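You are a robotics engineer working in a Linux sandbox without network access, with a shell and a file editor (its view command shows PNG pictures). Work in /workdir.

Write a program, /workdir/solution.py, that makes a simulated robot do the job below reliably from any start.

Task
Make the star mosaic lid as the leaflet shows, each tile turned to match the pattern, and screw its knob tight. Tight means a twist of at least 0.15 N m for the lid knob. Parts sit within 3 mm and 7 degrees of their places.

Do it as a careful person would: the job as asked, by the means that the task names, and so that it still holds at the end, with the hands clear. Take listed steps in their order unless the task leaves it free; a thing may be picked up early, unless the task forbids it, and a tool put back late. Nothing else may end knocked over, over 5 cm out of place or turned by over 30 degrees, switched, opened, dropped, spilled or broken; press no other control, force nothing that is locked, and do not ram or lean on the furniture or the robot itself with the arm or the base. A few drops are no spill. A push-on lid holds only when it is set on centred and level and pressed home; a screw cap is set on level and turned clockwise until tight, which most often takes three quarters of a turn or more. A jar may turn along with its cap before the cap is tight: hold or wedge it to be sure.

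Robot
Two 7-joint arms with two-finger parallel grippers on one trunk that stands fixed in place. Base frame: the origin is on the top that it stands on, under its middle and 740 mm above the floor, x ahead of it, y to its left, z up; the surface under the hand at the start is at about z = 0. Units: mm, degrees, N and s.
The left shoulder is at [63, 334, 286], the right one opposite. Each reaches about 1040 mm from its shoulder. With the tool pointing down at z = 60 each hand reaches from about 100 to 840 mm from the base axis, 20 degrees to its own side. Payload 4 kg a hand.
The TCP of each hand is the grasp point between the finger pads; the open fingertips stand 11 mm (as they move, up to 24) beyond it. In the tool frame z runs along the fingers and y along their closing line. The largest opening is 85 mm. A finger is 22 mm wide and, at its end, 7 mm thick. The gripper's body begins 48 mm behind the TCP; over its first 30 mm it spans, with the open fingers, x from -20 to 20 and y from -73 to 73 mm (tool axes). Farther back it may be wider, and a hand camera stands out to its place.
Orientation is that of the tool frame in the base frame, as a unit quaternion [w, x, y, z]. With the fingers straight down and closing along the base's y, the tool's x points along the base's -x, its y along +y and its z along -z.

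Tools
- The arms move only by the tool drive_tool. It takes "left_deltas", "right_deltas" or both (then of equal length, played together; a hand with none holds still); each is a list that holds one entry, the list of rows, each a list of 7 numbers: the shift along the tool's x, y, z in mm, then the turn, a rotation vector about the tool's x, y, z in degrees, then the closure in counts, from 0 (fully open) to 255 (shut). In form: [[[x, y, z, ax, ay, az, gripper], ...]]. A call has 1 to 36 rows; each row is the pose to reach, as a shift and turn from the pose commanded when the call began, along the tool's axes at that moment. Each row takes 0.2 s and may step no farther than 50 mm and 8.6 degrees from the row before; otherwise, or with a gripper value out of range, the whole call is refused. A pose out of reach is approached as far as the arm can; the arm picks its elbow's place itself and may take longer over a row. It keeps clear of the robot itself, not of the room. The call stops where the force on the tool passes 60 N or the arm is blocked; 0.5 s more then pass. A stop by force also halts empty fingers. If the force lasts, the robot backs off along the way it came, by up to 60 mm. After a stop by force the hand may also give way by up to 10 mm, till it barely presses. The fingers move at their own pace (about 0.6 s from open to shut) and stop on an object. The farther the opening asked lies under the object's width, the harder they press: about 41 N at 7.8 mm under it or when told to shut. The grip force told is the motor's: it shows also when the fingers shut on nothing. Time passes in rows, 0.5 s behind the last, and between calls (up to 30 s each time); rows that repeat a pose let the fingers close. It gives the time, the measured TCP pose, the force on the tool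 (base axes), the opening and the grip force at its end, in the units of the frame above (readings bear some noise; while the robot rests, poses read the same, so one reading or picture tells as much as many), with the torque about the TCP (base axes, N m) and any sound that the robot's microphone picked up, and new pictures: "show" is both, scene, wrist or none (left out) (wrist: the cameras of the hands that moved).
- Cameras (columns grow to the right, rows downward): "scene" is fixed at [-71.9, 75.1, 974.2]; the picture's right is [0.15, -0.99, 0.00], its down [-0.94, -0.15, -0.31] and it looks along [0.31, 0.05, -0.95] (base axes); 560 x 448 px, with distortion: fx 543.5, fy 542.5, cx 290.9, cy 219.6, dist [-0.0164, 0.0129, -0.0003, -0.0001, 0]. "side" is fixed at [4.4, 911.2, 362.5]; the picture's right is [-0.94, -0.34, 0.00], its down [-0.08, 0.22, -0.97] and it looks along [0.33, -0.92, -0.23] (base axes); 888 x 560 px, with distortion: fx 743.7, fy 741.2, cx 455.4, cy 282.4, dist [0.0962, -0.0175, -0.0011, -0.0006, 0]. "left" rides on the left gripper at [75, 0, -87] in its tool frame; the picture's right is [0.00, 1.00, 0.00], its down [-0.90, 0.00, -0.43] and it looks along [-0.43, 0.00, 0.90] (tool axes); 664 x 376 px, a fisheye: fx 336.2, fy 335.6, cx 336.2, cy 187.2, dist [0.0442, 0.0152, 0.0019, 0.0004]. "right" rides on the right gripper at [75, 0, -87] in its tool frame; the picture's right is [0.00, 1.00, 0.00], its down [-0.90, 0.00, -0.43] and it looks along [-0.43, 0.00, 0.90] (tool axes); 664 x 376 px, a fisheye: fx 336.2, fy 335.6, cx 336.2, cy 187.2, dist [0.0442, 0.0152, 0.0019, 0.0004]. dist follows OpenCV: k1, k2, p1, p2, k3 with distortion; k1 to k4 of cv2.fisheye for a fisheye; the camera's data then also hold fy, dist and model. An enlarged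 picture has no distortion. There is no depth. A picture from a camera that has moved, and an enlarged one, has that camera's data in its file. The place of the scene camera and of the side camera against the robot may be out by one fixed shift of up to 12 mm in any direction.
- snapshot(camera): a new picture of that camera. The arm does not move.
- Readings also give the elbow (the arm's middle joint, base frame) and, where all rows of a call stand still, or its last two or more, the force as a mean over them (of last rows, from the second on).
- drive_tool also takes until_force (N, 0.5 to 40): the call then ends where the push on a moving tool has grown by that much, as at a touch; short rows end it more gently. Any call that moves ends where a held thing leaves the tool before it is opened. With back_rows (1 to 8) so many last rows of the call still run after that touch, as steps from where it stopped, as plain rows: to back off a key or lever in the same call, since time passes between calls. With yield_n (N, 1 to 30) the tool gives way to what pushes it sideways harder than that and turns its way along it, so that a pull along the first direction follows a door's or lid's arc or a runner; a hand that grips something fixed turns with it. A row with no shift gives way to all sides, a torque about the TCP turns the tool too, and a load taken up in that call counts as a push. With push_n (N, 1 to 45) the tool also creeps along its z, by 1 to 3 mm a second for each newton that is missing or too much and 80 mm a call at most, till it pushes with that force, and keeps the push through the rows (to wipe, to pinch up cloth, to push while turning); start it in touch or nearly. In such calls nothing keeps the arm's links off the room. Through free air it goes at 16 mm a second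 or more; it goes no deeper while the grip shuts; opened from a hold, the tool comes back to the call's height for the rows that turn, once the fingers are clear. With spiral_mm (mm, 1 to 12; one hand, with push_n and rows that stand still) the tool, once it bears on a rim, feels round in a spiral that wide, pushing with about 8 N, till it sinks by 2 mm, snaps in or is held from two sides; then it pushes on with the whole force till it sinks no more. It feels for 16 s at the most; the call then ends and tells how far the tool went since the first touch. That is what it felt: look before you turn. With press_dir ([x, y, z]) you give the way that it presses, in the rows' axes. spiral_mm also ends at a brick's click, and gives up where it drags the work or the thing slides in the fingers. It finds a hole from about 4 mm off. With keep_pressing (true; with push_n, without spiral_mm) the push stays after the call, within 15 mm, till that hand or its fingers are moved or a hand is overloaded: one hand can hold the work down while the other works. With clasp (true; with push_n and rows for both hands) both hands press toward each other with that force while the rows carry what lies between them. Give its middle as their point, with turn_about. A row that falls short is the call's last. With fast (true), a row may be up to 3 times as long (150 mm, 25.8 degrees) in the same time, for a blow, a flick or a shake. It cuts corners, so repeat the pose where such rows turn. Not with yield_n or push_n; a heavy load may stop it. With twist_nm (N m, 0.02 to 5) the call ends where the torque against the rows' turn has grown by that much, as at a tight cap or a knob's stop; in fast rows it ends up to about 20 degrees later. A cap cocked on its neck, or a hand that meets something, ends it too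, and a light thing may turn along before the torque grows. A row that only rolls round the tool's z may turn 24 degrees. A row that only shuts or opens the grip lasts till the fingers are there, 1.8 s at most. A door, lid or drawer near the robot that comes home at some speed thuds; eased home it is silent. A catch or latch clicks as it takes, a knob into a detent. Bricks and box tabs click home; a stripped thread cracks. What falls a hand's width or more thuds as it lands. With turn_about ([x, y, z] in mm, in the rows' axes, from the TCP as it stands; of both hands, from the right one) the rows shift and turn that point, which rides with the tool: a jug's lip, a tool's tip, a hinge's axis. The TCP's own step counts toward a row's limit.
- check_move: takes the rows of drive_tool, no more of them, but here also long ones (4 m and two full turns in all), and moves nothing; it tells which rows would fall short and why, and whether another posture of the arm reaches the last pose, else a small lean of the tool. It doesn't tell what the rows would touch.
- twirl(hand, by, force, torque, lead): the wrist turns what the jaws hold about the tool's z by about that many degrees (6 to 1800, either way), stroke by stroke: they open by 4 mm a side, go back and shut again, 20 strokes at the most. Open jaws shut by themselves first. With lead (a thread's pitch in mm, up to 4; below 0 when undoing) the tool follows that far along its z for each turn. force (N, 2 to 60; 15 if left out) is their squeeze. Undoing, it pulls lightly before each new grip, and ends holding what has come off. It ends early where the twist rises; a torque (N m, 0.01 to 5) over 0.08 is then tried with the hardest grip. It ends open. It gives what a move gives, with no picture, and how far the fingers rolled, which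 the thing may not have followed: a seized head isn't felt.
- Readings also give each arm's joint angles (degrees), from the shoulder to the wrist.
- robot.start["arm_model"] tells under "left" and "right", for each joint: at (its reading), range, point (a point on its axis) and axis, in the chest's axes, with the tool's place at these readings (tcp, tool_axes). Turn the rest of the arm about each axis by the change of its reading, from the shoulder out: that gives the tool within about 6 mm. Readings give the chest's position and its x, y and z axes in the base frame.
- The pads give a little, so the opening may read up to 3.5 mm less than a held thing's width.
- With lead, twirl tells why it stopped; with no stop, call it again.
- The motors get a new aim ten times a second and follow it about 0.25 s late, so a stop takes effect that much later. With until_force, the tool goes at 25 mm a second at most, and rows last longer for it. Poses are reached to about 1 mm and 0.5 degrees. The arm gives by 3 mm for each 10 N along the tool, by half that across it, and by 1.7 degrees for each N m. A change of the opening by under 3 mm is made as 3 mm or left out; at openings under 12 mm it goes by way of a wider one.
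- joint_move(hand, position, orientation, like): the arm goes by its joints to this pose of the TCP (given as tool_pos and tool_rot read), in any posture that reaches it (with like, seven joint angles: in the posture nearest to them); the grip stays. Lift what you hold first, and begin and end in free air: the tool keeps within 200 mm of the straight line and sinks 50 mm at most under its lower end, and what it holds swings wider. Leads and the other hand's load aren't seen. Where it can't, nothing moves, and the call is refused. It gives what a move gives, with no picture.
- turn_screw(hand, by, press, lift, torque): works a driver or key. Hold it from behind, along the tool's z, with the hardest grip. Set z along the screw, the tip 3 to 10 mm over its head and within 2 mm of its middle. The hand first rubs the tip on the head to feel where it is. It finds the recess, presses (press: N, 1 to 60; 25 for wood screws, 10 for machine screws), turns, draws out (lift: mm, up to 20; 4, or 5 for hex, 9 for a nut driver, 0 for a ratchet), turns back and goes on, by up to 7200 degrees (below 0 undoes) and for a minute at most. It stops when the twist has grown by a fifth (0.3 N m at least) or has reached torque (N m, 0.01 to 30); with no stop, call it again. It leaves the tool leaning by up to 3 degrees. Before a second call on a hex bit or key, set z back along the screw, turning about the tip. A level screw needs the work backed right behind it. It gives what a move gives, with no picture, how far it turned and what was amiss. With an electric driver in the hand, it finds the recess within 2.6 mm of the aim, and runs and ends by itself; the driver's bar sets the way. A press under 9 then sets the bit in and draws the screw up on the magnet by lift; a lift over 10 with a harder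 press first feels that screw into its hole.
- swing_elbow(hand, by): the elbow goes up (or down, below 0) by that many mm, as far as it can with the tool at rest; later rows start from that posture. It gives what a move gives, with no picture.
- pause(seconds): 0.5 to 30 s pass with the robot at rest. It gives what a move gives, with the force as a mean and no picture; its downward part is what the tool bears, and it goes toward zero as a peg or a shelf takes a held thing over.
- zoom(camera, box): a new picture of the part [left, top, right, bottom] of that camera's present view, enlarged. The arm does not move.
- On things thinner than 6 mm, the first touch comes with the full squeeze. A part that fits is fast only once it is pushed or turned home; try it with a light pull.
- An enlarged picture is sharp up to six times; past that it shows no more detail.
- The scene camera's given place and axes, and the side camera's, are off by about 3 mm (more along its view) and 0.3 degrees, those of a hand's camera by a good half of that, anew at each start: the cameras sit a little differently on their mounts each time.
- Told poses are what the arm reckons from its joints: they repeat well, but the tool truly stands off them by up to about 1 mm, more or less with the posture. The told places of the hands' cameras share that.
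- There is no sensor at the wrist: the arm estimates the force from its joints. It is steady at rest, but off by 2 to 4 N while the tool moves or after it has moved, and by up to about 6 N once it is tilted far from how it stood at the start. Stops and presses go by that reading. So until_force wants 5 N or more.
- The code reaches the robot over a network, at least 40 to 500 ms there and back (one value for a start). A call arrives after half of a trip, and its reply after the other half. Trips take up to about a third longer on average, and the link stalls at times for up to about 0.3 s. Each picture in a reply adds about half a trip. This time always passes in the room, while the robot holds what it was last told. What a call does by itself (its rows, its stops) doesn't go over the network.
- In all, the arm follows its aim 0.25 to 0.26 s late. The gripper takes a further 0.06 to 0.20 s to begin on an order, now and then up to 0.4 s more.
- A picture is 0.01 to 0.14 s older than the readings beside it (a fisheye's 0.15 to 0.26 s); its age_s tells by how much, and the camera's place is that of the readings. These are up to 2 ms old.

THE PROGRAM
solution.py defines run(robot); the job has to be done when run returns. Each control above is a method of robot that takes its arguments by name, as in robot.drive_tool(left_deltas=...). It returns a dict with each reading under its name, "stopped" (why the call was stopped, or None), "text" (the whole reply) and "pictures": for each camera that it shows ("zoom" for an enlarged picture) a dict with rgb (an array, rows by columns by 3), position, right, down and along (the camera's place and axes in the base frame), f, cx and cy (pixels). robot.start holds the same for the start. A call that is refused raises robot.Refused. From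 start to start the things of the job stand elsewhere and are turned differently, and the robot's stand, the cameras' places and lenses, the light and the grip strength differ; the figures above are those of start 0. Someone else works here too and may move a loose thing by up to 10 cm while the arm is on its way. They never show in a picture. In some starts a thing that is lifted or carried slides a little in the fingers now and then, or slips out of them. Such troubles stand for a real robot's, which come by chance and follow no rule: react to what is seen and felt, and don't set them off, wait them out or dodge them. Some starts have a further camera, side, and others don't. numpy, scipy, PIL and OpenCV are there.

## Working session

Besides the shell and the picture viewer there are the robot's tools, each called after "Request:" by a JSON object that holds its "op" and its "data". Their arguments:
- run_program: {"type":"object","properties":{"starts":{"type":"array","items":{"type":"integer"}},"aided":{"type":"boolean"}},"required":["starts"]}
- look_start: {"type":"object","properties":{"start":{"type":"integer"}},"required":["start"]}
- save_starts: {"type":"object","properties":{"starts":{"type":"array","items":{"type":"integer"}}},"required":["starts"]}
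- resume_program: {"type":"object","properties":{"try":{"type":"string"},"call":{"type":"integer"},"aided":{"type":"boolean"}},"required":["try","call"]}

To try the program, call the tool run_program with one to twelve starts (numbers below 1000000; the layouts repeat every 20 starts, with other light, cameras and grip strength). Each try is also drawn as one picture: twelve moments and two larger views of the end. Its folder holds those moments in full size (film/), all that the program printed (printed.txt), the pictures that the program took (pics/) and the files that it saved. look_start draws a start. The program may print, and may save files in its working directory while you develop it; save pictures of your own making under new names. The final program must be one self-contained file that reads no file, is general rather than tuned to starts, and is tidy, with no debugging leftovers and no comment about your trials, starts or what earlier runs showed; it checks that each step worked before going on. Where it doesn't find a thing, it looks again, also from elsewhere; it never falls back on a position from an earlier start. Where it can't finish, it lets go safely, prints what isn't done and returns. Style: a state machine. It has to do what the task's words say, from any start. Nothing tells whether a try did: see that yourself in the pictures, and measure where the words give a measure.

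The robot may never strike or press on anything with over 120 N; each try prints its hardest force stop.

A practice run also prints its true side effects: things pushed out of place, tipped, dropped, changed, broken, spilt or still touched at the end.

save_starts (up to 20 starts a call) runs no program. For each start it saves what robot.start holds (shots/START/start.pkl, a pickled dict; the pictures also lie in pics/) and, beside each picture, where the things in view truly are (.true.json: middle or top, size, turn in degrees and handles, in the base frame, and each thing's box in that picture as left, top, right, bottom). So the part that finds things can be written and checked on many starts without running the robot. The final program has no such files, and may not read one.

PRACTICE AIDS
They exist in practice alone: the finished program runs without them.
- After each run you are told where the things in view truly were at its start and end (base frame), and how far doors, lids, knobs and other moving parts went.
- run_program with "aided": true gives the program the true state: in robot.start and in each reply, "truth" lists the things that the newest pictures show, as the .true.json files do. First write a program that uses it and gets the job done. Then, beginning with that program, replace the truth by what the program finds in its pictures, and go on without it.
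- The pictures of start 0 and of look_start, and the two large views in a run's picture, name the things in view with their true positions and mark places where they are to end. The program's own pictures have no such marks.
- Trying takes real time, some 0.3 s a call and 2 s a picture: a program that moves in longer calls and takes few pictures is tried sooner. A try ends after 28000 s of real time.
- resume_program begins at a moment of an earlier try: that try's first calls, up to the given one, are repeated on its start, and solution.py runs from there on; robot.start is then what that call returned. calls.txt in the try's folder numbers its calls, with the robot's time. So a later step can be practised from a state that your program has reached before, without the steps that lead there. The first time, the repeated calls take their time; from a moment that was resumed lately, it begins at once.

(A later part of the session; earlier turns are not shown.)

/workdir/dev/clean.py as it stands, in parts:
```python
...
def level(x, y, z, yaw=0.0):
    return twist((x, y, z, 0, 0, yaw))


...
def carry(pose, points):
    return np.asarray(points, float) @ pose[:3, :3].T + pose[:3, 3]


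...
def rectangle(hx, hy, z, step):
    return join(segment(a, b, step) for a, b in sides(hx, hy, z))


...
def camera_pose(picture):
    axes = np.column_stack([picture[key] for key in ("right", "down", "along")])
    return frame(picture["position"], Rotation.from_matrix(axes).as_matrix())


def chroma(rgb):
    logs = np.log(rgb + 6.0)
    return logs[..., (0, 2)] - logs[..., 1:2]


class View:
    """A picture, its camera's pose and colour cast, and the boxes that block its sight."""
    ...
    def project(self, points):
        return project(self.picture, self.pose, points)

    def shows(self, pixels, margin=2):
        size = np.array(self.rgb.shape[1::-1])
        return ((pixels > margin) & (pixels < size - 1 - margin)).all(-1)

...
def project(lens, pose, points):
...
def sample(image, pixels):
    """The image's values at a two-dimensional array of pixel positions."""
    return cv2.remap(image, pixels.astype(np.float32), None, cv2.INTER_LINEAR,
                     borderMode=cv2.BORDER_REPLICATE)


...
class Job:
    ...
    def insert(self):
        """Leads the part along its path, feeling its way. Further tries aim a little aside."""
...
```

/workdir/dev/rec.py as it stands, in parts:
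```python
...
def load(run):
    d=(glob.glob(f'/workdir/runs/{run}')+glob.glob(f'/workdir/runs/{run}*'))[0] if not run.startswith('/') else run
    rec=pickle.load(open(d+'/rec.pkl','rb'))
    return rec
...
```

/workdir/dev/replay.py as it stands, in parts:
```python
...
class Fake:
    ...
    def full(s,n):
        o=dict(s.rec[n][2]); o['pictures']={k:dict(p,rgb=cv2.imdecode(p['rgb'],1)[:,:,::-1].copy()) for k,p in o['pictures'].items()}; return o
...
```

```bash
cd /workdir && cat build.sh; ls dev; cat runs/044_start517/pics/010_right.json; ls shots/0 shots/0/pics; cat shots/0/pics/000_right.true.json | head -50
```

```text
#!/bin/bash
cd /workdir
cat src/[a-z]_*.py > dev/clean.py
if [ "$1" = clean ]; then cp dev/clean.py solution.py; else cat dev/clean.py dev/wrap.py > solution.py; fi
python3 -m pyflakes dev/clean.py 2>/dev/null; python3 -c "import ast;ast.parse(open('solution.py').read())"; wc -l dev/clean.py
base.py
brief.sh
c1.pkl
c1.py
c2.py
c3.pkl
c3.py
cal.pkl
cal2.pkl
cal2.py
cal3.py
cal4.py
clean.py
ed.py
ex1.py
ex2.py
ex3.py
ex4.py
ex5.py
exp.py
geo.py
h1.py
h2.py
k1.py
k2.py
k3.py
k4.py
log.sh
margins.py
mat.py
mont.py
rec.py
replay.py
resume.py
rl.sh
seq.sh
src_v1
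src_v2
src_v3
src_v4
src_v5
src_v6
src_v7
stat.py
strokes.py
t1.py
t2.py
t3.py
t4.py
t5.py
t_cal.py
t_col.py
t_fit.py
t_tune.py
tw.py
v0.py
vis.py
wrap.py
x1.py
x2.py
x3.py
x4.py
{"position": [195.8, 14.9, 276.2], "right": [0.0035, 1.0, 0.0016], "down": [0.9031, -0.0038, 0.4294], "along": [0.4294, -0.0001, -0.9031], "f": 336.2, "cx": 336.2, "cy": 187.2, "fy": 335.6, "dist": [0.0442, 0.0152, 0.0019, 0.0004], "model": "fisheye", "age_s": 0.186}shots/0:
pics
start.pkl

shots/0/pics:
000_left.json
000_left.png
000_left.true.json
000_right.json
000_right.png
000_right.true.json
000_scene.json
000_scene.png
000_scene.true.json
000_side.json
000_side.png
000_side.true.json
{"time_s": 0.0, "things": [{"name": "frame bar", "centre": [217.0, 330.0, 44.0], "size": [105.0, 14.0, 32.0], "yaw": -90.0, "tilt": 0, "foot_top_z": [28.0, 60.0], "box": [629, -84, 715, -25]}, {"name": "frame bar", "centre": [275.0, 330.0, 44.0], "size": [105.0, 14.0, 32.0], "yaw": -90.0, "tilt": 0, "foot_top_z": [28.0, 60.0], "box": [629, -32, 707, 15]}, {"name": "frame bar", "centre": [333.0, 330.0, 44.0], "size": [105.0, 14.0, 32.0], "yaw": -90.0, "tilt": 0, "foot_top_z": [28.0, 60.0], "box": [626, 19, 698, 55]}, {"name": "frame bar", "centre": [391.0, 330.0, 44.0], "size": [105.0, 14.0, 32.0], "yaw": -90.0, "tilt": 0, "foot_top_z": [28.0, 60.0], "box": [620, 69, 688, 96]}, {"name": "centre tile", "centre": [282.0, -68.0, 34.0], "size": [30.0, 30.0, 14.0], "yaw": -90.0, "tilt": 0, "foot_top_z": [27.0, 41.0], "box": [330, -76, 363, -43]}, {"name": "point tile", "centre": [212.0, 0.0, 34.0], "size": [30.0, 30.0, 14.0], "yaw": 0.0, "tilt": 0, "foot_top_z": [27.0, 41.0], "box": [396, -140, 438, -104]}, {"name": "point tile", "centre": [212.0, -136.0, 34.0], "size": [30.0, 30.0, 14.0], "yaw": -90.0, "tilt": 0,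 "foot_top_z": [27.0, 41.0], "box": [254, -141, 295, -106]}, {"name": "point tile", "centre": [282.0, -136.0, 34.0], "size": [30.0, 30.0, 14.0], "yaw": -180.0, "tilt": 0, "foot_top_z": [27.0, 41.0], "box": [256, -75, 294, -41]}, {"name": "point tile", "centre": [352.0, -68.0, 34.0], "size": [30.0, 30.0, 14.0], "yaw": -90.0, "tilt": 0, "foot_top_z": [27.0, 41.0], "box": [331, -7, 361, 24]}, {"name": "corner tile", "centre": [212.0, -68.0, 34.0], "size": [30.0, 30.0, 14.0], "yaw": 90.0, "tilt": 0, "foot_top_z": [27.0, 41.0], "box": [330, -142, 363, -109]}, {"name": "corner tile", "centre": [282.0, 0.0, 34.0], "size": [30.0, 30.0, 14.0], "yaw": 0.0, "tilt": 0, "foot_top_z": [27.0, 41.0], "box": [396, -74, 436, -38]}, {"name": "corner tile", "centre": [352.0, 0.0, 34.0], "size": [30.0, 30.0, 14.0], "yaw": -90.0, "tilt": 0, "foot_top_z": [27.0, 41.0], "box": [395, -5, 432, 27]}, {"name": "corner tile", "centre": [352.0, -136.0, 34.0], "size": [30.0, 30.0, 14.0], "yaw": 0.0, "tilt": 0, "foot_top_z": [27.0, 41.0], "box": [259, -6, 294, 26]}, {"name": "wooden collar", "centre": [407.0, 160.0, 32.0], "size": [18.0, 17.0, 10.0], "yaw": -90.0, "tilt": 0, "foot_top_z": [27.0, 37.0], "box": [535, 67, 554, 86]}, {"name": "lid knob", "centre": [407.0, 90.0, 36.0], "size": [26.0, 26.0, 18.0], "yaw": -90.0, "tilt": 0, "foot_top_z": [27.0, 45.0], "box": [478, 57, 506, 85]}, {"name": "mosaic lid leaflet", "centre": [583.0, 216.0, 133.0], "size": [420.0, 193.0, 265.0], "yaw": -89.0, "tilt": 0, "foot_top_z": [0.0, 265.0], "box": [386, 130, 750, 426]}]}
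```

Request:
{"op": "save_starts", "data": {"starts": [1020,1021,1022,1023,1024,1025,1026,1027,1028,1029,1030,1031,1032,1033,1034,1035,1036,1037,1038,1039]}}

```text
shots/1020: start.pkl, pics/000_scene.true.json, pics/000_right.true.json, pics/000_left.true.json, pics/000_side.true.json
shots/1021: start.pkl, pics/000_scene.true.json, pics/000_right.true.json, pics/000_left.true.json, pics/000_side.true.json
shots/1022: start.pkl, pics/000_scene.true.json, pics/000_right.true.json, pics/000_left.true.json, pics/000_side.true.json
shots/1023: start.pkl, pics/000_scene.true.json, pics/000_right.true.json, pics/000_left.true.json, pics/000_side.true.json
shots/1024: start.pkl, pics/000_scene.true.json, pics/000_right.true.json, pics/000_left.true.json, pics/000_side.true.json
shots/1025: start.pkl, pics/000_scene.true.json, pics/000_right.true.json, pics/000_left.true.json, pics/000_side.true.json
shots/1026: start.pkl, pics/000_scene.true.json, pics/000_right.true.json, pics/000_left.true.json, pics/000_side.true.json
shots/1027: start.pkl, pics/000_scene.true.json, pics/000_right.true.json, pics/000_left.true.json, pics/000_side.true.json
shots/1028: start.pkl, pics/000_scene.true.json, pics/000_right.true.json, pics/000_left.true.json, pics/000_side.true.json
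shots/1029: start.pkl, pics/000_scene.true.json, pics/000_right.true.json, pics/000_left.true.json, pics/000_side.true.json
shots/1030: start.pkl, pics/000_scene.true.json, pics/000_right.true.json, pics/000_left.true.json, pics/000_side.true.json
shots/1031: start.pkl, pics/000_scene.true.json, pics/000_right.true.json, pics/000_left.true.json, pics/000_side.true.json
shots/1032: start.pkl, pics/000_scene.true.json, pics/000_right.true.json, pics/000_left.true.json, pics/000_side.true.json
shots/1033: start.pkl, pics/000_scene.true.json, pics/000_right.true.json, pics/000_left.true.json, pics/000_side.true.json
shots/1034: start.pkl, pics/000_scene.true.json, pics/000_right.true.json, pics/000_left.true.json, pics/000_side.true.json
shots/1035: start.pkl, pics/000_scene.true.json, pics/000_right.true.json, pics/000_left.true.json, pics/000_side.true.json
shots/1036: start.pkl, pics/000_scene.true.json, pics/000_right.true.json, pics/000_left.true.json, pics/000_side.true.json
shots/1037: start.pkl, pics/000_scene.true.json, pics/000_right.true.json, pics/000_left.true.json, pics/000_side.true.json
shots/1038: start.pkl, pics/000_scene.true.json, pics/000_right.true.json, pics/000_left.true.json, pics/000_side.true.json
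shots/1039: start.pkl, pics/000_scene.true.json, pics/000_right.true.json, pics/000_left.true.json, pics/000_side.true.json
```

Request:
{"op": "save_starts", "data": {"starts": [1040,1041,1042,1043,1044,1045,1046,1047,1048,1049,1050,1051,1052,1053,1054,1055,1056,1057,1058,1059]}}

```text
shots/1040: start.pkl, pics/000_scene.true.json, pics/000_right.true.json, pics/000_left.true.json, pics/000_side.true.json
shots/1041: start.pkl, pics/000_scene.true.json, pics/000_right.true.json, pics/000_left.true.json, pics/000_side.true.json
shots/1042: start.pkl, pics/000_scene.true.json, pics/000_right.true.json, pics/000_left.true.json, pics/000_side.true.json
shots/1043: start.pkl, pics/000_scene.true.json, pics/000_right.true.json, pics/000_left.true.json, pics/000_side.true.json
shots/1044: start.pkl, pics/000_scene.true.json, pics/000_right.true.json, pics/000_left.true.json, pics/000_side.true.json
shots/1045: start.pkl, pics/000_scene.true.json, pics/000_right.true.json, pics/000_left.true.json, pics/000_side.true.json
shots/1046: start.pkl, pics/000_scene.true.json, pics/000_right.true.json, pics/000_left.true.json, pics/000_side.true.json
shots/1047: start.pkl, pics/000_scene.true.json, pics/000_right.true.json, pics/000_left.true.json, pics/000_side.true.json
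shots/1048: start.pkl, pics/000_scene.true.json, pics/000_right.true.json, pics/000_left.true.json, pics/000_side.true.json
shots/1049: start.pkl, pics/000_scene.true.json, pics/000_right.true.json, pics/000_left.true.json, pics/000_side.true.json
shots/1050: start.pkl, pics/000_scene.true.json, pics/000_right.true.json, pics/000_left.true.json, pics/000_side.true.json
shots/1051: start.pkl, pics/000_scene.true.json, pics/000_right.true.json, pics/000_left.true.json, pics/000_side.true.json
shots/1052: start.pkl, pics/000_scene.true.json, pics/000_right.true.json, pics/000_left.true.json, pics/000_side.true.json
shots/1053: start.pkl, pics/000_scene.true.json, pics/000_right.true.json, pics/000_left.true.json, pics/000_side.true.json
shots/1054: start.pkl, pics/000_scene.true.json, pics/000_right.true.json, pics/000_left.true.json, pics/000_side.true.json
shots/1055: start.pkl, pics/000_scene.true.json, pics/000_right.true.json, pics/000_left.true.json, pics/000_side.true.json
shots/1056: start.pkl, pics/000_scene.true.json, pics/000_right.true.json, pics/000_left.true.json, pics/000_side.true.json
shots/1057: start.pkl, pics/000_scene.true.json, pics/000_right.true.json, pics/000_left.true.json, pics/000_side.true.json
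shots/1058: start.pkl, pics/000_scene.true.json, pics/000_right.true.json, pics/000_left.true.json, pics/000_side.true.json
shots/1059: start.pkl, pics/000_scene.true.json, pics/000_right.true.json, pics/000_left.true.json, pics/000_side.true.json
```

Request:
{"op": "save_starts", "data": {"starts": [1060,1061,1062,1063,1064,1065,1066,1067,1068,1069,1070,1071,1072,1073,1074,1075,1076,1077,1078,1079]}}

```text
shots/1060: start.pkl, pics/000_scene.true.json, pics/000_right.true.json, pics/000_left.true.json, pics/000_side.true.json
shots/1061: start.pkl, pics/000_scene.true.json, pics/000_right.true.json, pics/000_left.true.json, pics/000_side.true.json
shots/1062: start.pkl, pics/000_scene.true.json, pics/000_right.true.json, pics/000_left.true.json, pics/000_side.true.json
shots/1063: start.pkl, pics/000_scene.true.json, pics/000_right.true.json, pics/000_left.true.json, pics/000_side.true.json
shots/1064: start.pkl, pics/000_scene.true.json, pics/000_right.true.json, pics/000_left.true.json, pics/000_side.true.json
shots/1065: start.pkl, pics/000_scene.true.json, pics/000_right.true.json, pics/000_left.true.json, pics/000_side.true.json
shots/1066: start.pkl, pics/000_scene.true.json, pics/000_right.true.json, pics/000_left.true.json, pics/000_side.true.json
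shots/1067: start.pkl, pics/000_scene.true.json, pics/000_right.true.json, pics/000_left.true.json, pics/000_side.true.json
shots/1068: start.pkl, pics/000_scene.true.json, pics/000_right.true.json, pics/000_left.true.json, pics/000_side.true.json
shots/1069: start.pkl, pics/000_scene.true.json, pics/000_right.true.json, pics/000_left.true.json, pics/000_side.true.json
shots/1070: start.pkl, pics/000_scene.true.json, pics/000_right.true.json, pics/000_left.true.json, pics/000_side.true.json
shots/1071: start.pkl, pics/000_scene.true.json, pics/000_right.true.json, pics/000_left.true.json, pics/000_side.true.json
shots/1072: start.pkl, pics/000_scene.true.json, pics/000_right.true.json, pics/000_left.true.json, pics/000_side.true.json
shots/1073: start.pkl, pics/000_scene.true.json, pics/000_right.true.json, pics/000_left.true.json, pics/000_side.true.json
shots/1074: start.pkl, pics/000_scene.true.json, pics/000_right.true.json, pics/000_left.true.json, pics/000_side.true.json
shots/1075: start.pkl, pics/000_scene.true.json, pics/000_right.true.json, pics/000_left.true.json, pics/000_side.true.json
shots/1076: start.pkl, pics/000_scene.true.json, pics/000_right.true.json, pics/000_left.true.json, pics/000_side.true.json
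shots/1077: start.pkl, pics/000_scene.true.json, pics/000_right.true.json, pics/000_left.true.json, pics/000_side.true.json
shots/1078: start.pkl, pics/000_scene.true.json, pics/000_right.true.json, pics/000_left.true.json, pics/000_side.true.json
shots/1079: start.pkl, pics/000_scene.true.json, pics/000_right.true.json, pics/000_left.true.json, pics/000_side.true.json
```

Request:
{"op": "save_starts", "data": {"starts": [1080,1081,1082,1083,1084,1085,1086,1087,1088,1089,1090,1091,1092,1093,1094,1095,1096,1097,1098,1099]}}

```text
shots/1080: start.pkl, pics/000_scene.true.json, pics/000_right.true.json, pics/000_left.true.json, pics/000_side.true.json
shots/1081: start.pkl, pics/000_scene.true.json, pics/000_right.true.json, pics/000_left.true.json, pics/000_side.true.json
shots/1082: start.pkl, pics/000_scene.true.json, pics/000_right.true.json, pics/000_left.true.json, pics/000_side.true.json
shots/1083: start.pkl, pics/000_scene.true.json, pics/000_right.true.json, pics/000_left.true.json, pics/000_side.true.json
shots/1084: start.pkl, pics/000_scene.true.json, pics/000_right.true.json, pics/000_left.true.json, pics/000_side.true.json
shots/1085: start.pkl, pics/000_scene.true.json, pics/000_right.true.json, pics/000_left.true.json, pics/000_side.true.json
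shots/1086: start.pkl, pics/000_scene.true.json, pics/000_right.true.json, pics/000_left.true.json, pics/000_side.true.json
shots/1087: start.pkl, pics/000_scene.true.json, pics/000_right.true.json, pics/000_left.true.json, pics/000_side.true.json
shots/1088: start.pkl, pics/000_scene.true.json, pics/000_right.true.json, pics/000_left.true.json, pics/000_side.true.json
shots/1089: start.pkl, pics/000_scene.true.json, pics/000_right.true.json, pics/000_left.true.json, pics/000_side.true.json
shots/1090: start.pkl, pics/000_scene.true.json, pics/000_right.true.json, pics/000_left.true.json, pics/000_side.true.json
shots/1091: start.pkl, pics/000_scene.true.json, pics/000_right.true.json, pics/000_left.true.json, pics/000_side.true.json
shots/1092: start.pkl, pics/000_scene.true.json, pics/000_right.true.json, pics/000_left.true.json, pics/000_side.true.json
shots/1093: start.pkl, pics/000_scene.true.json, pics/000_right.true.json, pics/000_left.true.json, pics/000_side.true.json
shots/1094: start.pkl, pics/000_scene.true.json, pics/000_right.true.json, pics/000_left.true.json, pics/000_side.true.json
shots/1095: start.pkl, pics/000_scene.true.json, pics/000_right.true.json, pics/000_left.true.json, pics/000_side.true.json
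shots/1096: start.pkl, pics/000_scene.true.json, pics/000_right.true.json, pics/000_left.true.json, pics/000_side.true.json
shots/1097: start.pkl, pics/000_scene.true.json, pics/000_right.true.json, pics/000_left.true.json, pics/000_side.true.json
shots/1098: start.pkl, pics/000_scene.true.json, pics/000_right.true.json, pics/000_left.true.json, pics/000_side.true.json
shots/1099: start.pkl, pics/000_scene.true.json, pics/000_right.true.json, pics/000_left.true.json, pics/000_side.true.json
```

```bash
cd /workdir && cat dev/wrap.py; python3 - <<'E'
import json
for t in json.load(open('shots/517/pics/000_scene.true.json'))['things']: print(t['name'],t['centre'],t['size'],t['yaw'])
E
nproc
```

```text
# ================= development wrapper =================
import pickle as _pk, time as _time, traceback as _tb
np.set_printoptions(precision=2, suppress=True, linewidth=200)
class _Spy:
    def __init__(s, robot):
        s._r = robot; s.start = robot.start; s.Refused = robot.Refused; s.n = 0; s.pic = 0; s.rec = []
        s.rec.append(('start', {}, s._strip(robot.start)))
    def _strip(s, o):
        d = dict(o); d['pictures'] = {}
        for k, p in (o.get('pictures') or {}).items():
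            q = dict(p); q['rgb'] = cv2.imencode('.png', np.ascontiguousarray(p['rgb'][:, :, ::-1]), [cv2.IMWRITE_PNG_COMPRESSION, 1])[1]; d['pictures'][k] = q
        return d
    def __getattr__(s, name):
        f = getattr(s._r, name)
        def call(**kw):
            try: o = f(**kw)
            except s.Refused as e:
                _log(f'  REFUSED {name} {e}'); raise
            s.n += 1
            s.rec.append((name, kw, s._strip(o)))
            side = 'left' if 'left_deltas' in kw or kw.get('hand') == 'left' else 'right'
            if name == 'drive_tool':
                rows = kw[side + '_deltas'][0]
                opts = {k: v for k, v in kw.items() if 'deltas' not in k}
                _log(f"  #{s.n} t={o['clock']} {side[0]} n={len(rows)} d={np.round(rows[-1], 1).tolist()} {opts or ''} -> p={o[side + '_tool_pos']} F={o[side + '_wrist_force']} w={o[side + '_gripper_width']} j={np.round(o[side + '_joint angles']).astype(int).tolist()}" + (f" STOP {o['stopped']}" if o['stopped'] else '') + (f" SOUND {o['sound']}" if o.get('sound') else ''))
                if 'spiral_mm' in kw: _log('  TEXT ' + ' | '.join(l for l in o['text'].split('\n') if not l.startswith(('left_', 'right_', 'chest', 'clock', 'truth')))[:600])
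            elif name == 'joint_move': _log(f"  #{s.n} t={o['clock']} {side[0]} JOINT -> p={o[side + '_tool_pos']} j={np.round(o[side + '_joint angles']).astype(int).tolist()} like={np.round(kw.get('like', 0)).astype(int).tolist()} {o['stopped'] or ''}")
            elif name in ('zoom', 'snapshot'): _log(f'  #{s.n} {name} {kw.get("camera")}')
            elif name != 'pause': _log(f"  #{s.n} {name} {kw} -> " + ' | '.join(l for l in o['text'].split('\n') if not l.startswith(('left' if side == 'right' else 'right', 'chest'))))
            extra = {k for k in set(o) - _KEYS - set(s.start) if not any(w in k for w in ('allow', 'mean force', 'times;', 'stopped in'))}
            if extra: _log(f'  KEYS { {k: o[k] for k in extra} }')
            return o
        return call
_KEYS = {'truth', 'taken'}
_lines = []
def _log(t): _lines.append(t)
_job = [None]
def _rel(pose):
    j = _job[0]
    return untwist(inv(j.hand.lid) @ pose) if j is not None and j.hand.lid is not None else untwist(pose)
_fit_part = fit_part
def fit_part(view, kind, guesses, *a, **k):
    r = _fit_part(view, kind, guesses, *a, **k)
    _log(f'  fit {kind.name} n={len(guesses)} lid:{_rel(r[0])} vs guess:{untwist(inv(guesses[len(guesses) // 2]) @ r[0])} e={r[1]:.2f} c={r[2]:.2f}')
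    return r
_search = search
def search(view, colours, *a, **k):
    r = _search(view, colours, *a, **k)
    name = [q.name for q in KINDS if q.colours is colours]
    if r: _log(f'  search {name} ' + ' '.join(f'{m:.2f}@{_rel(p)[[0, 1, 5]].round().astype(int).tolist()}' for m, p in r[:6]))
    return r
_snaps = []
_RESUME = None
def _snap(s):
    return _pk.loads(_pk.dumps(dict(hands={h.side: dict(lid=h.lid, mount=h.mount, cast=h.cast, closure=h.closure, holds=h.holds, hold=h.hold) for h in (s.left, s.right)}, side=s.hand.side, k=len(s.done),
        lies={q.name: q.lies for q in s.done}, done=[q.name for q in s.done], todo=[q.name for q in s.todo], tries=dict(s.tries),
        sightings={q.name: list(v) for q, v in s.sightings.items()}, attrs={a: v for a, v in vars(s).items() if a not in ('robot', 'left', 'right', 'hand', 'todo', 'done', 'sightings', 'tries') and isinstance(v, (np.ndarray, float, int, bool, type(None), dict, list, str))})))
def _restore(s, st):
    for h in (s.left, s.right): vars(h).update(st['hands'][h.side])
    s.hand = getattr(s, st['side'])
    if 'done' in st:
        by = {q.name: q for q in s.todo}
        s.done, s.todo = [by[n] for n in st['done']], [by[n] for n in st['todo']]
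        s.tries.update(st['tries'])
        for n, p in st.get('lies', {}).items(): by[n].lies = p
    else:
        s.done, s.todo = s.todo[:st['k']], s.todo[st['k']:]
        s.hand.hold = st['attrs'].pop('hold')
        s.racks = [s.hand.lid @ level(x, 205, -3, 90) for x in (-55, 3, 61, 119)]
    for q in KINDS: s.sightings[q] = st['sightings'][q.name]
    vars(s).update(st['attrs'])
def _trace(name):
    f = getattr(Job, name)
    def g(self, *a, **k):
        if not a and not k: _snaps.append((self.robot.n, name, _snap(self)))
        _log(f'{name.upper()} {self.todo[0].name if self.todo else ""}')
        try: return f(self, *a, **k)
        except BaseException as e:
            _log(f'  RAISED {type(e).__name__} {e}'); raise
    g.__name__ = name
    setattr(Job, name, g)
for _n in 'find_blank survey seek grasp recover bring insert check screw tighten finish nudge drag_free locate back_off screw_again rescue set_down hand_over'.split():
    if hasattr(Job, _n): _trace(_n)
_tr = Job.trace
def _trace2(self, view, slot):
    _tr(self, view, slot); _log(f'  trace {slot.name} {(slot.lies - slot.pose)[:2, 3]}')
Job.trace = _trace2
_cal = Job.calibrate
def _calibrate(self, hand, lid):
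    r = _cal(self, hand, lid)
    _log(f'  calibrated {hand.side} {r}' + (f' lid={untwist(hand.lid)} E={untwist(hand.mount)} cast={hand.cast}' if r else ''))
    return r
Job.calibrate = _calibrate
_fo = fit_outline
def fit_outline(view, outline, guess, *a, **k):
    r = _fo(view, outline, guess, *a, **k)
    if getattr(outline, '__name__', '') == 'lid_outline': _log(f'  lid moved {untwist(inv(guess[0]) @ r[0][0])} e={r[0][1]:.2f}')
    return r
_best = Hunt.best
def _best2(h, centre, half):
    t = _time.time(); r = _best(h, centre, half)
    _log(f'  hunt {h.kind.name} about {np.round(centre)} mid={h.kind.middle(r[0])} x={r[0][:3, 0]} up={r[0][:3, 2]} score={r[1]:.2f} ({_time.time() - t:.1f}s)')
    _hunts.append((_job[0].robot.n, h.kind.name, r[0], r[1]))
    return r
Hunt.best = _best2
_hunts = []
_plan = plan_rescue
def plan_rescue(kind, part, scene):
    t = _time.time(); r = _plan(kind, part, scene)
    _log(f'  rescue options {len(r)} ({_time.time() - t:.1f}s)' + ''.join(f'\n    opt p={p[:3, 3]} z={p[:3, 2]} y={p[:3, 1]} w={w} o={o} hold={untwist(inv(p) @ part)}' for p, w, o in r[:2]))
    return r
_looks = []
_look = Hand.look
def _look2(h, *a, **k):
    v = _look(h, *a, **k); j = _job[0]
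    _looks.append(dict(n=j.robot.n, state=_snaps[-1][1].upper() if _snaps else '', side=h.side, pose=h.pose, width=h.width, lid=h.lid, cam=h.pose @ h.mount, cast=h.cast, k=len(j.done), hold=h.hold, part=j.part, spot=j.spot))
    return v
Hand.look = _look2
def run(robot, save=True):
    spy = _Spy(robot); t = _time.time()
    try:
        if _RESUME:
            for side in ('left', 'right'): spy.start.setdefault('pictures', {}).setdefault(side, dict(position=[0, 0, 0], right=[1, 0, 0], down=[0, 1, 0], along=[0, 0, 1]))
        j = _job[0] = Job(spy)
        if _RESUME:
            spy.n = _RESUME[0]; spy.rec += [('skip', {}, {'pictures': {}})] * spy.n
            _restore(j, _RESUME[2]); j.find_blank = getattr(j, _RESUME[1])
        j.run()
    except Exception:
        _log(_tb.format_exc()); print(_tb.format_exc()[-600:])
    finally:
        if save:
            open('log.txt', 'w').write('\n'.join(_lines) + '\n')
            _pk.dump(spy.rec, open('rec.pkl', 'wb')); _pk.dump(_snaps, open('snaps.pkl', 'wb')); _pk.dump(_looks, open('looks.pkl', 'wb')); _pk.dump(_hunts, open('hunts.pkl', 'wb'))
        print('calls', spy.n, 'real', round(_time.time() - t), {k: v for k, v in _job[0].tries.items() if v > 1})
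frame bar [217.0, 230.0, 44.0] [105.0, 14.0, 32.0] -90.0
frame bar [275.0, 230.0, 44.0] [105.0, 14.0, 32.0] -90.0
frame bar [333.0, 230.0, 44.0] [105.0, 14.0, 32.0] -90.0
frame bar [391.0, 230.0, 44.0] [105.0, 14.0, 32.0] -90.0
centre tile [282.0, -168.0, 34.0] [30.0, 30.0, 14.0] -90.0
point tile [212.0, -100.0, 34.0] [30.0, 30.0, 14.0] 0.0
point tile [212.0, -236.0, 34.0] [30.0, 30.0, 14.0] -90.0
point tile [282.0, -236.0, 34.0] [30.0, 30.0, 14.0] -180.0
point tile [352.0, -168.0, 34.0] [30.0, 30.0, 14.0] -90.0
corner tile [212.0, -168.0, 34.0] [30.0, 30.0, 14.0] 90.0
corner tile [282.0, -100.0, 34.0] [30.0, 30.0, 14.0] 0.0
corner tile [352.0, -100.0, 34.0] [30.0, 30.0, 14.0] -90.0
corner tile [352.0, -236.0, 34.0] [30.0, 30.0, 14.0] 0.0
wooden collar [407.0, 60.0, 32.0] [18.0, 17.0, 10.0] -90.0
lid knob [407.0, -10.0, 36.0] [26.0, 26.0, 18.0] -90.0
lid blank [272.0, 25.0, 50.0] [120.0, 120.0, 45.0] -90.0
2
```

```bash
cd /workdir && cat > dev/cast1.py <<'E'
import sys, json, pickle, glob
sys.path.insert(0, 'dev')
from clean import *
np.set_printoptions(precision=2, suppress=True, linewidth=200)
rows = []
for s in [517] + list(range(20)) + list(range(1001, 1100)):
    st = pickle.load(open(f'shots/{s}/start.pkl', 'rb'))
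    th = json.load(open(f'shots/{s}/pics/000_scene.true.json'))['things']
    bars = [t for t in th if t['name'] == 'frame bar']
    b = [t for t in th if t['name'] == 'lid blank']
    if not b: print(s, 'no blank in scene'); continue
    c = b[0]['centre']; lid = level(c[0], c[1], c[2] - 10.5, b[0]['yaw'] + 90)
    xs, ys = np.meshgrid(np.arange(-90, 180, 4), np.arange(-290, 300, 4))
    mat = carry(lid, np.c_[xs.ravel(), ys.ravel(), np.full(xs.size, -12)])
    for cam in ('scene', 'left', 'right'):
        p = st['pictures'][cam]; v = View(p, camera_pose(p))
        px = v.project(mat); ok = v.shows(px)
        if ok.sum() < 200: continue
        rgb = sample(cv2.GaussianBlur(v.rgb, (0, 0), 1.2), px[ok][None])[0]
        ch = chroma(rgb); m = np.median(ch, 0)
        for _ in range(3): m = np.median(ch[norm(ch - m, axis=1) < 0.3], 0) if (norm(ch - m, axis=1) < 0.3).any() else m
        near = norm(ch - m, axis=1) < 0.3
        wp = v.project(carry(lid, rectangle(35, 35, 0, 2)[0])); wok = v.shows(wp)
        w = np.median(chroma(sample(v.rgb, wp[wok][None])[0]), 0) if wok.sum() > 20 else np.full(2, np.nan)
        wl = np.median(sample(v.rgb, wp[wok][None])[0], 0) if wok.sum() > 20 else np.full(3, np.nan)
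        rows.append((s, cam, m, near.mean(), np.median(rgb[near], 0), w, wl))
pickle.dump(rows, open('dev/cast1.pkl', 'wb'))
for cam in ('scene', 'left', 'right'):
    r = [x for x in rows if x[1] == cam and x[3] > 0.4]
    m = np.array([x[2] for x in r]); w = np.array([x[5] for x in r])
    print(cam, len(r), 'mat', np.median(m, 0), m.std(0), m.min(0), m.max(0), 'wood', np.isfinite(w[:, 0]).sum(), np.nanmedian(w, 0), np.nanstd(w, 0), np.nanmin(w, 0), np.nanmax(w, 0))
    for x in sorted(r, key=lambda x: -norm(x[2] - np.median(m, 0)))[:8]: print('   ', x[0], x[2], round(x[3], 2), x[4], x[5], x[6])
print([x for x in rows if x[0] == 517])
E
python3 dev/cast1.py
```

```text
0 no blank in scene
2 no blank in scene
3 no blank in scene
6 no blank in scene
7 no blank in scene
8 no blank in scene
9 no blank in scene
10 no blank in scene
11 no blank in scene
12 no blank in scene
13 no blank in scene
14 no blank in scene
15 no blank in scene
18 no blank in scene
19 no blank in scene
1001 no blank in scene
1002 no blank in scene
1003 no blank in scene
1006 no blank in scene
1007 no blank in scene
1008 no blank in scene
1009 no blank in scene
1010 no blank in scene
1012 no blank in scene
1013 no blank in scene
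1014 no blank in scene
1015 no blank in scene
1016 no blank in scene
1017 no blank in scene
1018 no blank in scene
1019 no blank in scene
1020 no blank in scene
1021 no blank in scene
1022 no blank in scene
1023 no blank in scene
1024 no blank in scene
1025 no blank in scene
1027 no blank in scene
1028 no blank in scene
1029 no blank in scene
1030 no blank in scene
1031 no blank in scene
1032 no blank in scene
1033 no blank in scene
1034 no blank in scene
1035 no blank in scene
1036 no blank in scene
1038 no blank in scene
1039 no blank in scene
1042 no blank in scene
1045 no blank in scene
1046 no blank in scene
1047 no blank in scene
1048 no blank in scene
1049 no blank in scene
1050 no blank in scene
1052 no blank in scene
1053 no blank in scene
1054 no blank in scene
1055 no blank in scene
1056 no blank in scene
1057 no blank in scene
1058 no blank in scene
1059 no blank in scene
1060 no blank in scene
1062 no blank in scene
1063 no blank in scene
1066 no blank in scene
1068 no blank in scene
1069 no blank in scene
1070 no blank in scene
1071 no blank in scene
1073 no blank in scene
1074 no blank in scene
1075 no blank in scene
1076 no blank in scene
1079 no blank in scene
1080 no blank in scene
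1081 no blank in scene
1082 no blank in scene
1083 no blank in scene
1084 no blank in scene
1085 no blank in scene
1086 no blank in scene
1087 no blank in scene
1088 no blank in scene
1089 no blank in scene
1090 no blank in scene
1091 no blank in scene
1093 no blank in scene
1094 no blank in scene
1095 no blank in scene
1096 no blank in scene
1097 no blank in scene
1099 no blank in scene
scene 25 mat [-0.68 -0.28] [0.05 0.06] [-0.75 -0.38] [-0.56 -0.16] wood 25 [ 0.14 -0.35] [0.04 0.05] [ 0.08 -0.47] [ 0.23 -0.24]
    1037 [-0.56 -0.34] 0.69 [44.92 80.64 55.53] [ 0.18 -0.36] [240.18 199.3  138.  ]
    1040 [-0.75 -0.18] 0.66 [28.78 66.02 54.27] [ 0.08 -0.25] [196.17 180.23 139.93]
    1078 [-0.6  -0.38] 0.65 [35.17 67.96 44.47] [ 0.23 -0.47] [206.17 162.1   99.36]
    1092 [-0.66 -0.16] 0.7 [33.95 69.36 57.98] [ 0.15 -0.24] [196.81 168.68 132.74]
    17 [-0.73 -0.2 ] 0.68 [29.32 67.18 53.66] [ 0.12 -0.29] [201.62 178.24 131.17]
    1 [-0.64 -0.36] 0.69 [40.3  78.62 53.14] [ 0.14 -0.39] [229.26 196.9  129.75]
    1061 [-0.7 -0.2] 0.69 [36.02 76.55 61.6 ] [ 0.09 -0.24] [212.99 193.56 150.3 ]
    1044 [-0.61 -0.3 ] 0.66 [43.48 81.74 59.4 ] [ 0.16 -0.36] [205.21 173.66 119.95]
left 25 mat [-0.67 -0.31] [0.04 0.06] [-0.74 -0.47] [-0.54 -0.21] wood 24 [ 0.14 -0.35] [0.03 0.05] [ 0.08 -0.5 ] [ 0.2  -0.27]
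    1051 [-0.65 -0.47] 0.74 [35.84 73.9  44.06] [ 0.16 -0.5 ] [214.41 182.08 108.63]
    4 [-0.54 -0.36] 0.69 [38.54 69.3  46.5 ] [ 0.19 -0.36] [230.76 189.86 130.96]
    17 [-0.72 -0.21] 0.73 [30.39 69.2  55.1 ] [ 0.13 -0.27] [204.14 178.29 134.59]
    517 [-0.59 -0.32] 0.73 [45.47 85.75 60.21] [ 0.18 -0.35] [254.13 210.06 144.72]
    1098 [-0.74 -0.26] 0.69 [20.46 49.14 35.99] [ 0.18 -0.34] [190.56 159.13 111.85]
    1077 [-0.68 -0.23] 0.74 [35.64 76.25 59.17] [ 0.12 -0.27] [213.17 187.54 140.58]
    1011 [-0.68 -0.24] 0.73 [38.05 80.18 62.28] [ 0.1  -0.27] [212.72 191.88 144.19]
    1067 [-0.74 -0.31] 0.73 [24.81 58.75 41.21] [ 0.16 -0.38] [199.05 168.77 113.32]
right 25 mat [-0.66 -0.29] [0.08 0.06] [-1.02 -0.39] [-0.62 -0.07] wood 16 [ 0.15 -0.36] [0.04 0.06] [ 0.11 -0.46] [ 0.22 -0.27]
    517 [-1.02 -0.07] 0.97 [ 34.87 107.07  99.6 ] [nan nan] [nan nan nan]
    1098 [-0.8  -0.24] 0.77 [18.3  47.64 36.01] [ 0.2  -0.34] [171.1  138.18  97.08]
    1065 [-0.65 -0.39] 0.73 [32.57 67.73 43.81] [ 0.22 -0.46] [221.03 176.76 109.3 ]
    1005 [-0.64 -0.36] 0.82 [38.53 77.41 51.79] [ 0.18 -0.42] [234.19 194.42 125.07]
    4 [-0.62 -0.34] 0.76 [36.67 72.84 49.95] [ 0.13 -0.36] [217.38 190.42 131.08]
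    1078 [-0.65 -0.35] 0.69 [29.82 61.9  41.57] [ 0.21 -0.46] [192.35 155.07  95.5 ]
    1040 [-0.67 -0.22] 0.73 [34.83 72.63 57.21] [ 0.15 -0.29] [230.27 197.19 145.77]
    1004 [-0.65 -0.35] 0.77 [38.   77.15 52.42] [ 0.16 -0.35] [231.31 196.64 135.81]
[(517, 'scene', array([-0.7 , -0.27], dtype=float32), np.float64(0.6834260731319555), array([36.15, 76.76, 57.19], dtype=float32), array([ 0.1 , -0.32], dtype=float32), array([209.31, 187.39, 134.61], dtype=float32)), (517, 'left', array([-0.59, -0.32], dtype=float32), np.float64(0.7261218350463775), array([45.47, 85.75, 60.21], dtype=float32), array([ 0.18, -0.35], dtype=float32), array([254.13, 210.06, 144.72], dtype=float32)), (517, 'right', array([-1.02, -0.07], dtype=float32), np.float64(0.9666921898928025), array([ 34.87, 107.07,  99.6 ], dtype=float32), array([nan, nan]), array([nan, nan, nan]))]
```

```bash
cd /workdir && cat > dev/cast2.py <<'E'
import sys, json, pickle, glob
sys.path.insert(0, 'dev')
from clean import *
np.set_printoptions(precision=2, suppress=True, linewidth=200)
S = [517] + list(range(20)) + list(range(1001, 1100))
L = {}
for s in S:
    st = pickle.load(open(f'shots/{s}/start.pkl', 'rb'))
    for cam in ('scene', 'left', 'right'):
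        rgb = st['pictures'][cam]['rgb']
        L[s, cam] = cv2.resize(rgb, (166, 94) if cam != 'scene' else (118, 94), interpolation=cv2.INTER_AREA)
for cam in ('right', 'left'):
    rows = []
    for lay in range(20):
        ss = [s for s in S if s % 20 == lay][:7]
        ims = []
        for s in ss:
            im = L[s, cam].copy(); cv2.putText(im, str(s), (2, 12), 0, 0.4, (255, 0, 255), 1); ims.append(im)
        ims += [np.zeros_like(ims[0])] * (7 - len(ims))
        rows.append(np.hstack(ims))
    cv2.imwrite(f'pics/cast_{cam}.png', np.vstack(rows)[:, :, ::-1])
E
python3 dev/cast2.py
```

```text
(no output)
```

View /workdir/pics/cast_right.png

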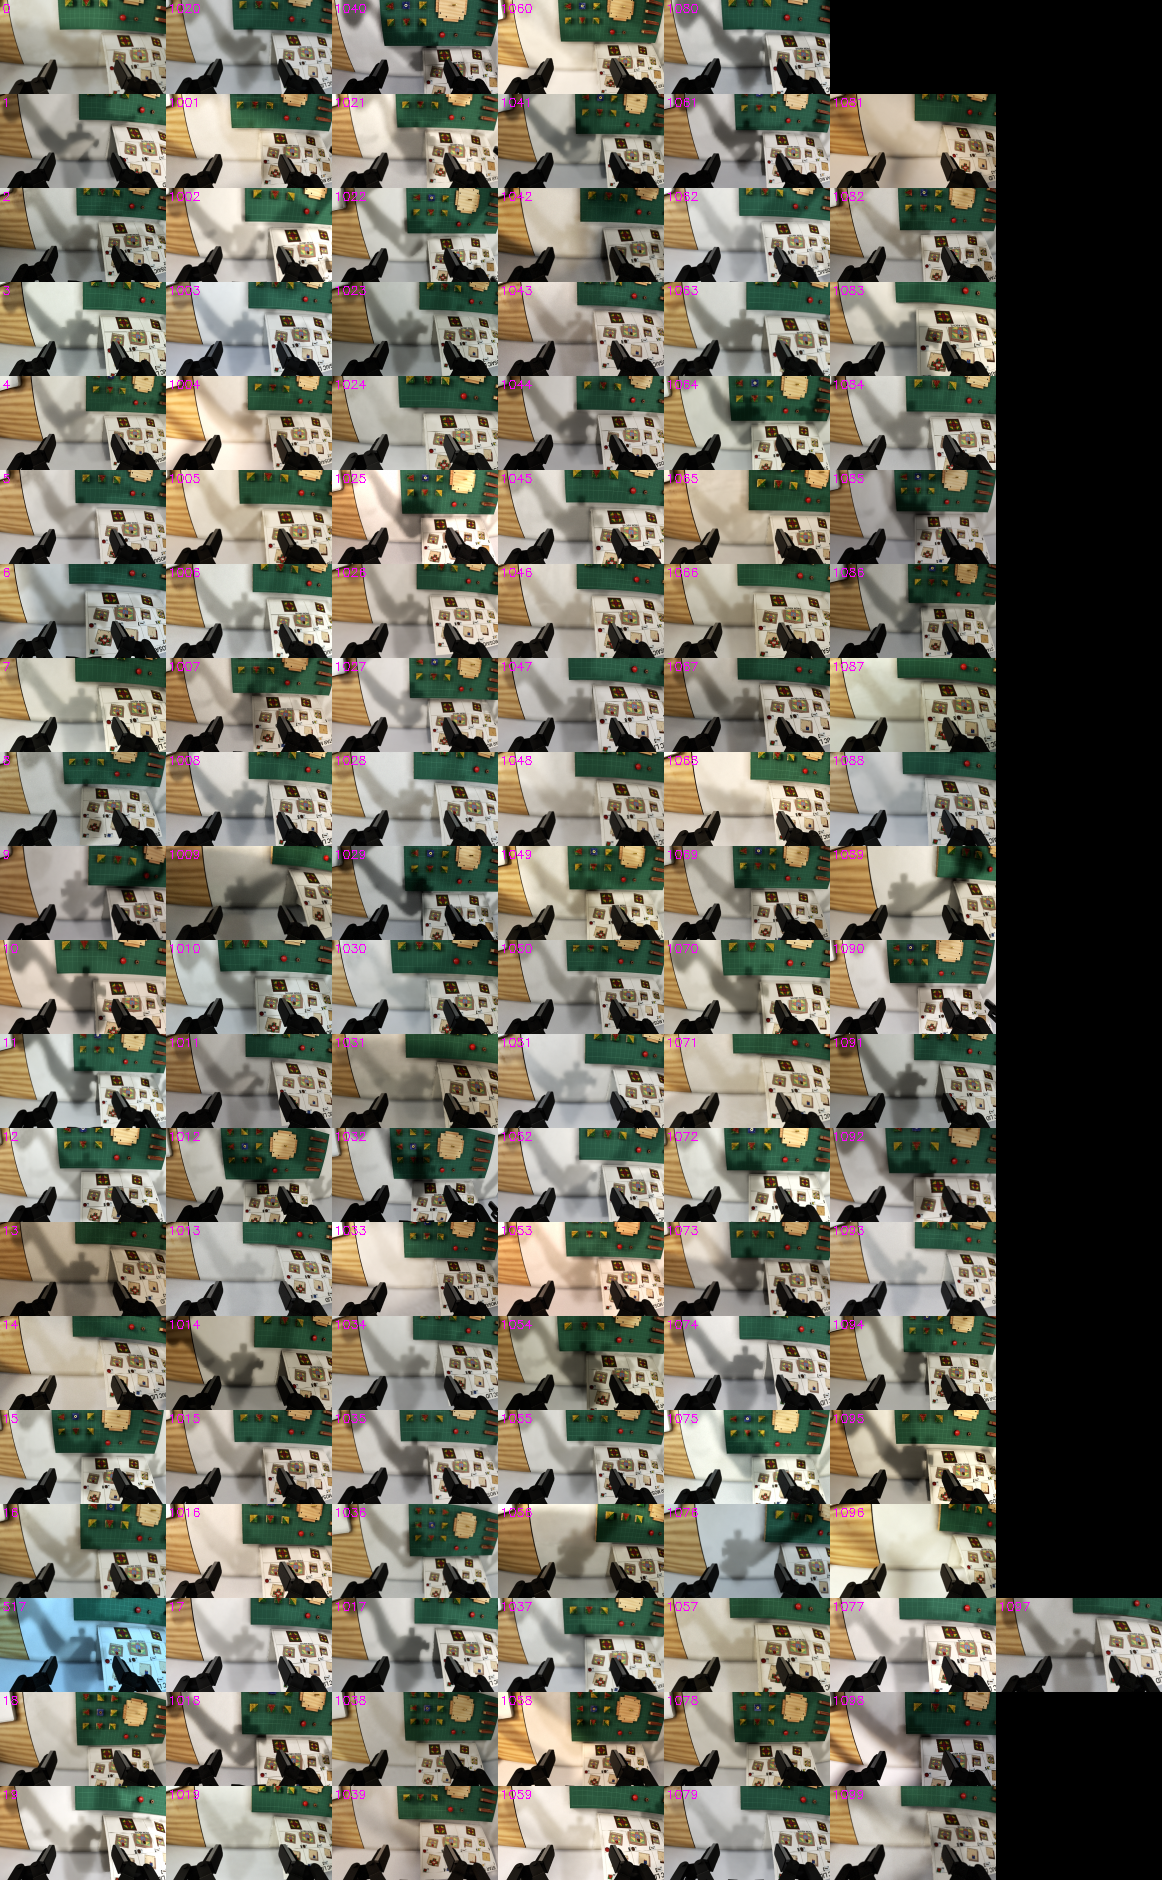

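```bash
cd /workdir && cat > dev/cast3.py <<'E'
import sys, json, pickle, glob
sys.path.insert(0, 'dev')
from clean import *
np.set_printoptions(precision=2, suppress=True, linewidth=200)
S = [517] + list(range(20)) + list(range(1001, 1100))
R = {c: [] for c in ('scene', 'left', 'right')}
for s in S:
    st = pickle.load(open(f'shots/{s}/start.pkl', 'rb'))
    for cam in R:
        rgb = cv2.GaussianBlur(st['pictures'][cam]['rgb'].astype(np.float32), (0, 0), 1.2).reshape(-1, 3)
        ok = (rgb.min(1) > 70) & (rgb.max(1) < 245)
        ch = chroma(rgb[ok])
        H, a, b = np.histogram2d(*ch.T, bins=100, range=[(-1, 1)] * 2)
        H = cv2.GaussianBlur(H, (0, 0), 1.5); i, j = np.unravel_index(H.argmax(), H.shape)
        R[cam].append((s, np.array([a[i] + .01, b[j] + .01]), np.percentile(rgb[:, 1], 80)))
for cam, r in R.items():
    m = np.array([x[1] for x in r]); print(cam, np.median(m, 0), m.std(0), 'light', np.percentile([x[2] for x in r], [0, 5, 50, 95, 100]))
    print('   ', [(x[0], x[1].round(2).tolist()) for x in sorted(r, key=lambda x: -norm(x[1] - np.median(m, 0)))[:7]])
# wood and mat in the failed run
import os
p = json.load(open('runs/044_start517/pics/010_right.json')); p['rgb'] = cv2.imread('runs/044_start517/pics/010_right.png')[:, :, ::-1]
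v = View(p, camera_pose(p)); lid = level(272, 25, 39.5, 0)
w = sample(v.rgb, v.project(carry(lid, rectangle(35, 35, 0, 2)[0]))[None])[0]
m = sample(v.rgb, v.project(carry(lid, rectangle(80, 80, -12, 2)[0]))[None])[0]
print('wood', np.median(w, 0), np.median(chroma(w), 0), 'mat', np.median(m, 0), np.median(chroma(m), 0))
E
python3 dev/cast3.py; grep -h calibrated runs/04[123]_start*/log.txt | sed 's/.*cast=//' | tr -d '[]' | python3 -c "
import sys, numpy as np
a=np.array([list(map(float,l.split())) for l in sys.stdin if 'calib' not in l]); print(len(a), a.mean(0), a.std(0), a.min(0), a.max(0))"
```

```text
scene [ 0.01 -0.03] [0.03 0.04] light [165.12 178.33 200.97 222.39 243.77]
    [(15, [0.11, -0.09]), (1040, [-0.05, 0.07]), (1080, [-0.09, 0.03]), (13, [0.05, -0.13]), (1087, [0.03, -0.13]), (1092, [0.01, 0.07]), (1088, [-0.07, 0.03])]
left [ 0.01 -0.05] [0.03 0.04] light [148.69 164.96 195.51 225.68 243.8 ]
    [(1051, [0.05, -0.23]), (1069, [-0.11, 0.01]), (1076, [-0.03, 0.05]), (1096, [0.07, -0.13]), (517, [0.09, -0.09]), (4, [0.09, -0.09]), (11, [-0.07, -0.01])]
right [ 0.03 -0.05] [0.04 0.04] light [144.21 157.41 190.15 222.84 233.79]
    [(517, [-0.33, 0.15]), (13, [0.09, -0.15]), (1053, [0.13, -0.11]), (1058, [0.11, -0.13]), (1081, [0.09, -0.13]), (1076, [-0.05, 0.01]), (1065, [0.07, -0.13])]
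wood [ 97.53 107.64  82.79] [-0.11 -0.24] mat [17.34 64.91 59.06] [-1.11 -0.09]
79 [ 0.02253165 -0.01924051] [0.03800294 0.04985478] [-0.07 -0.15] [0.09 0.12]
```

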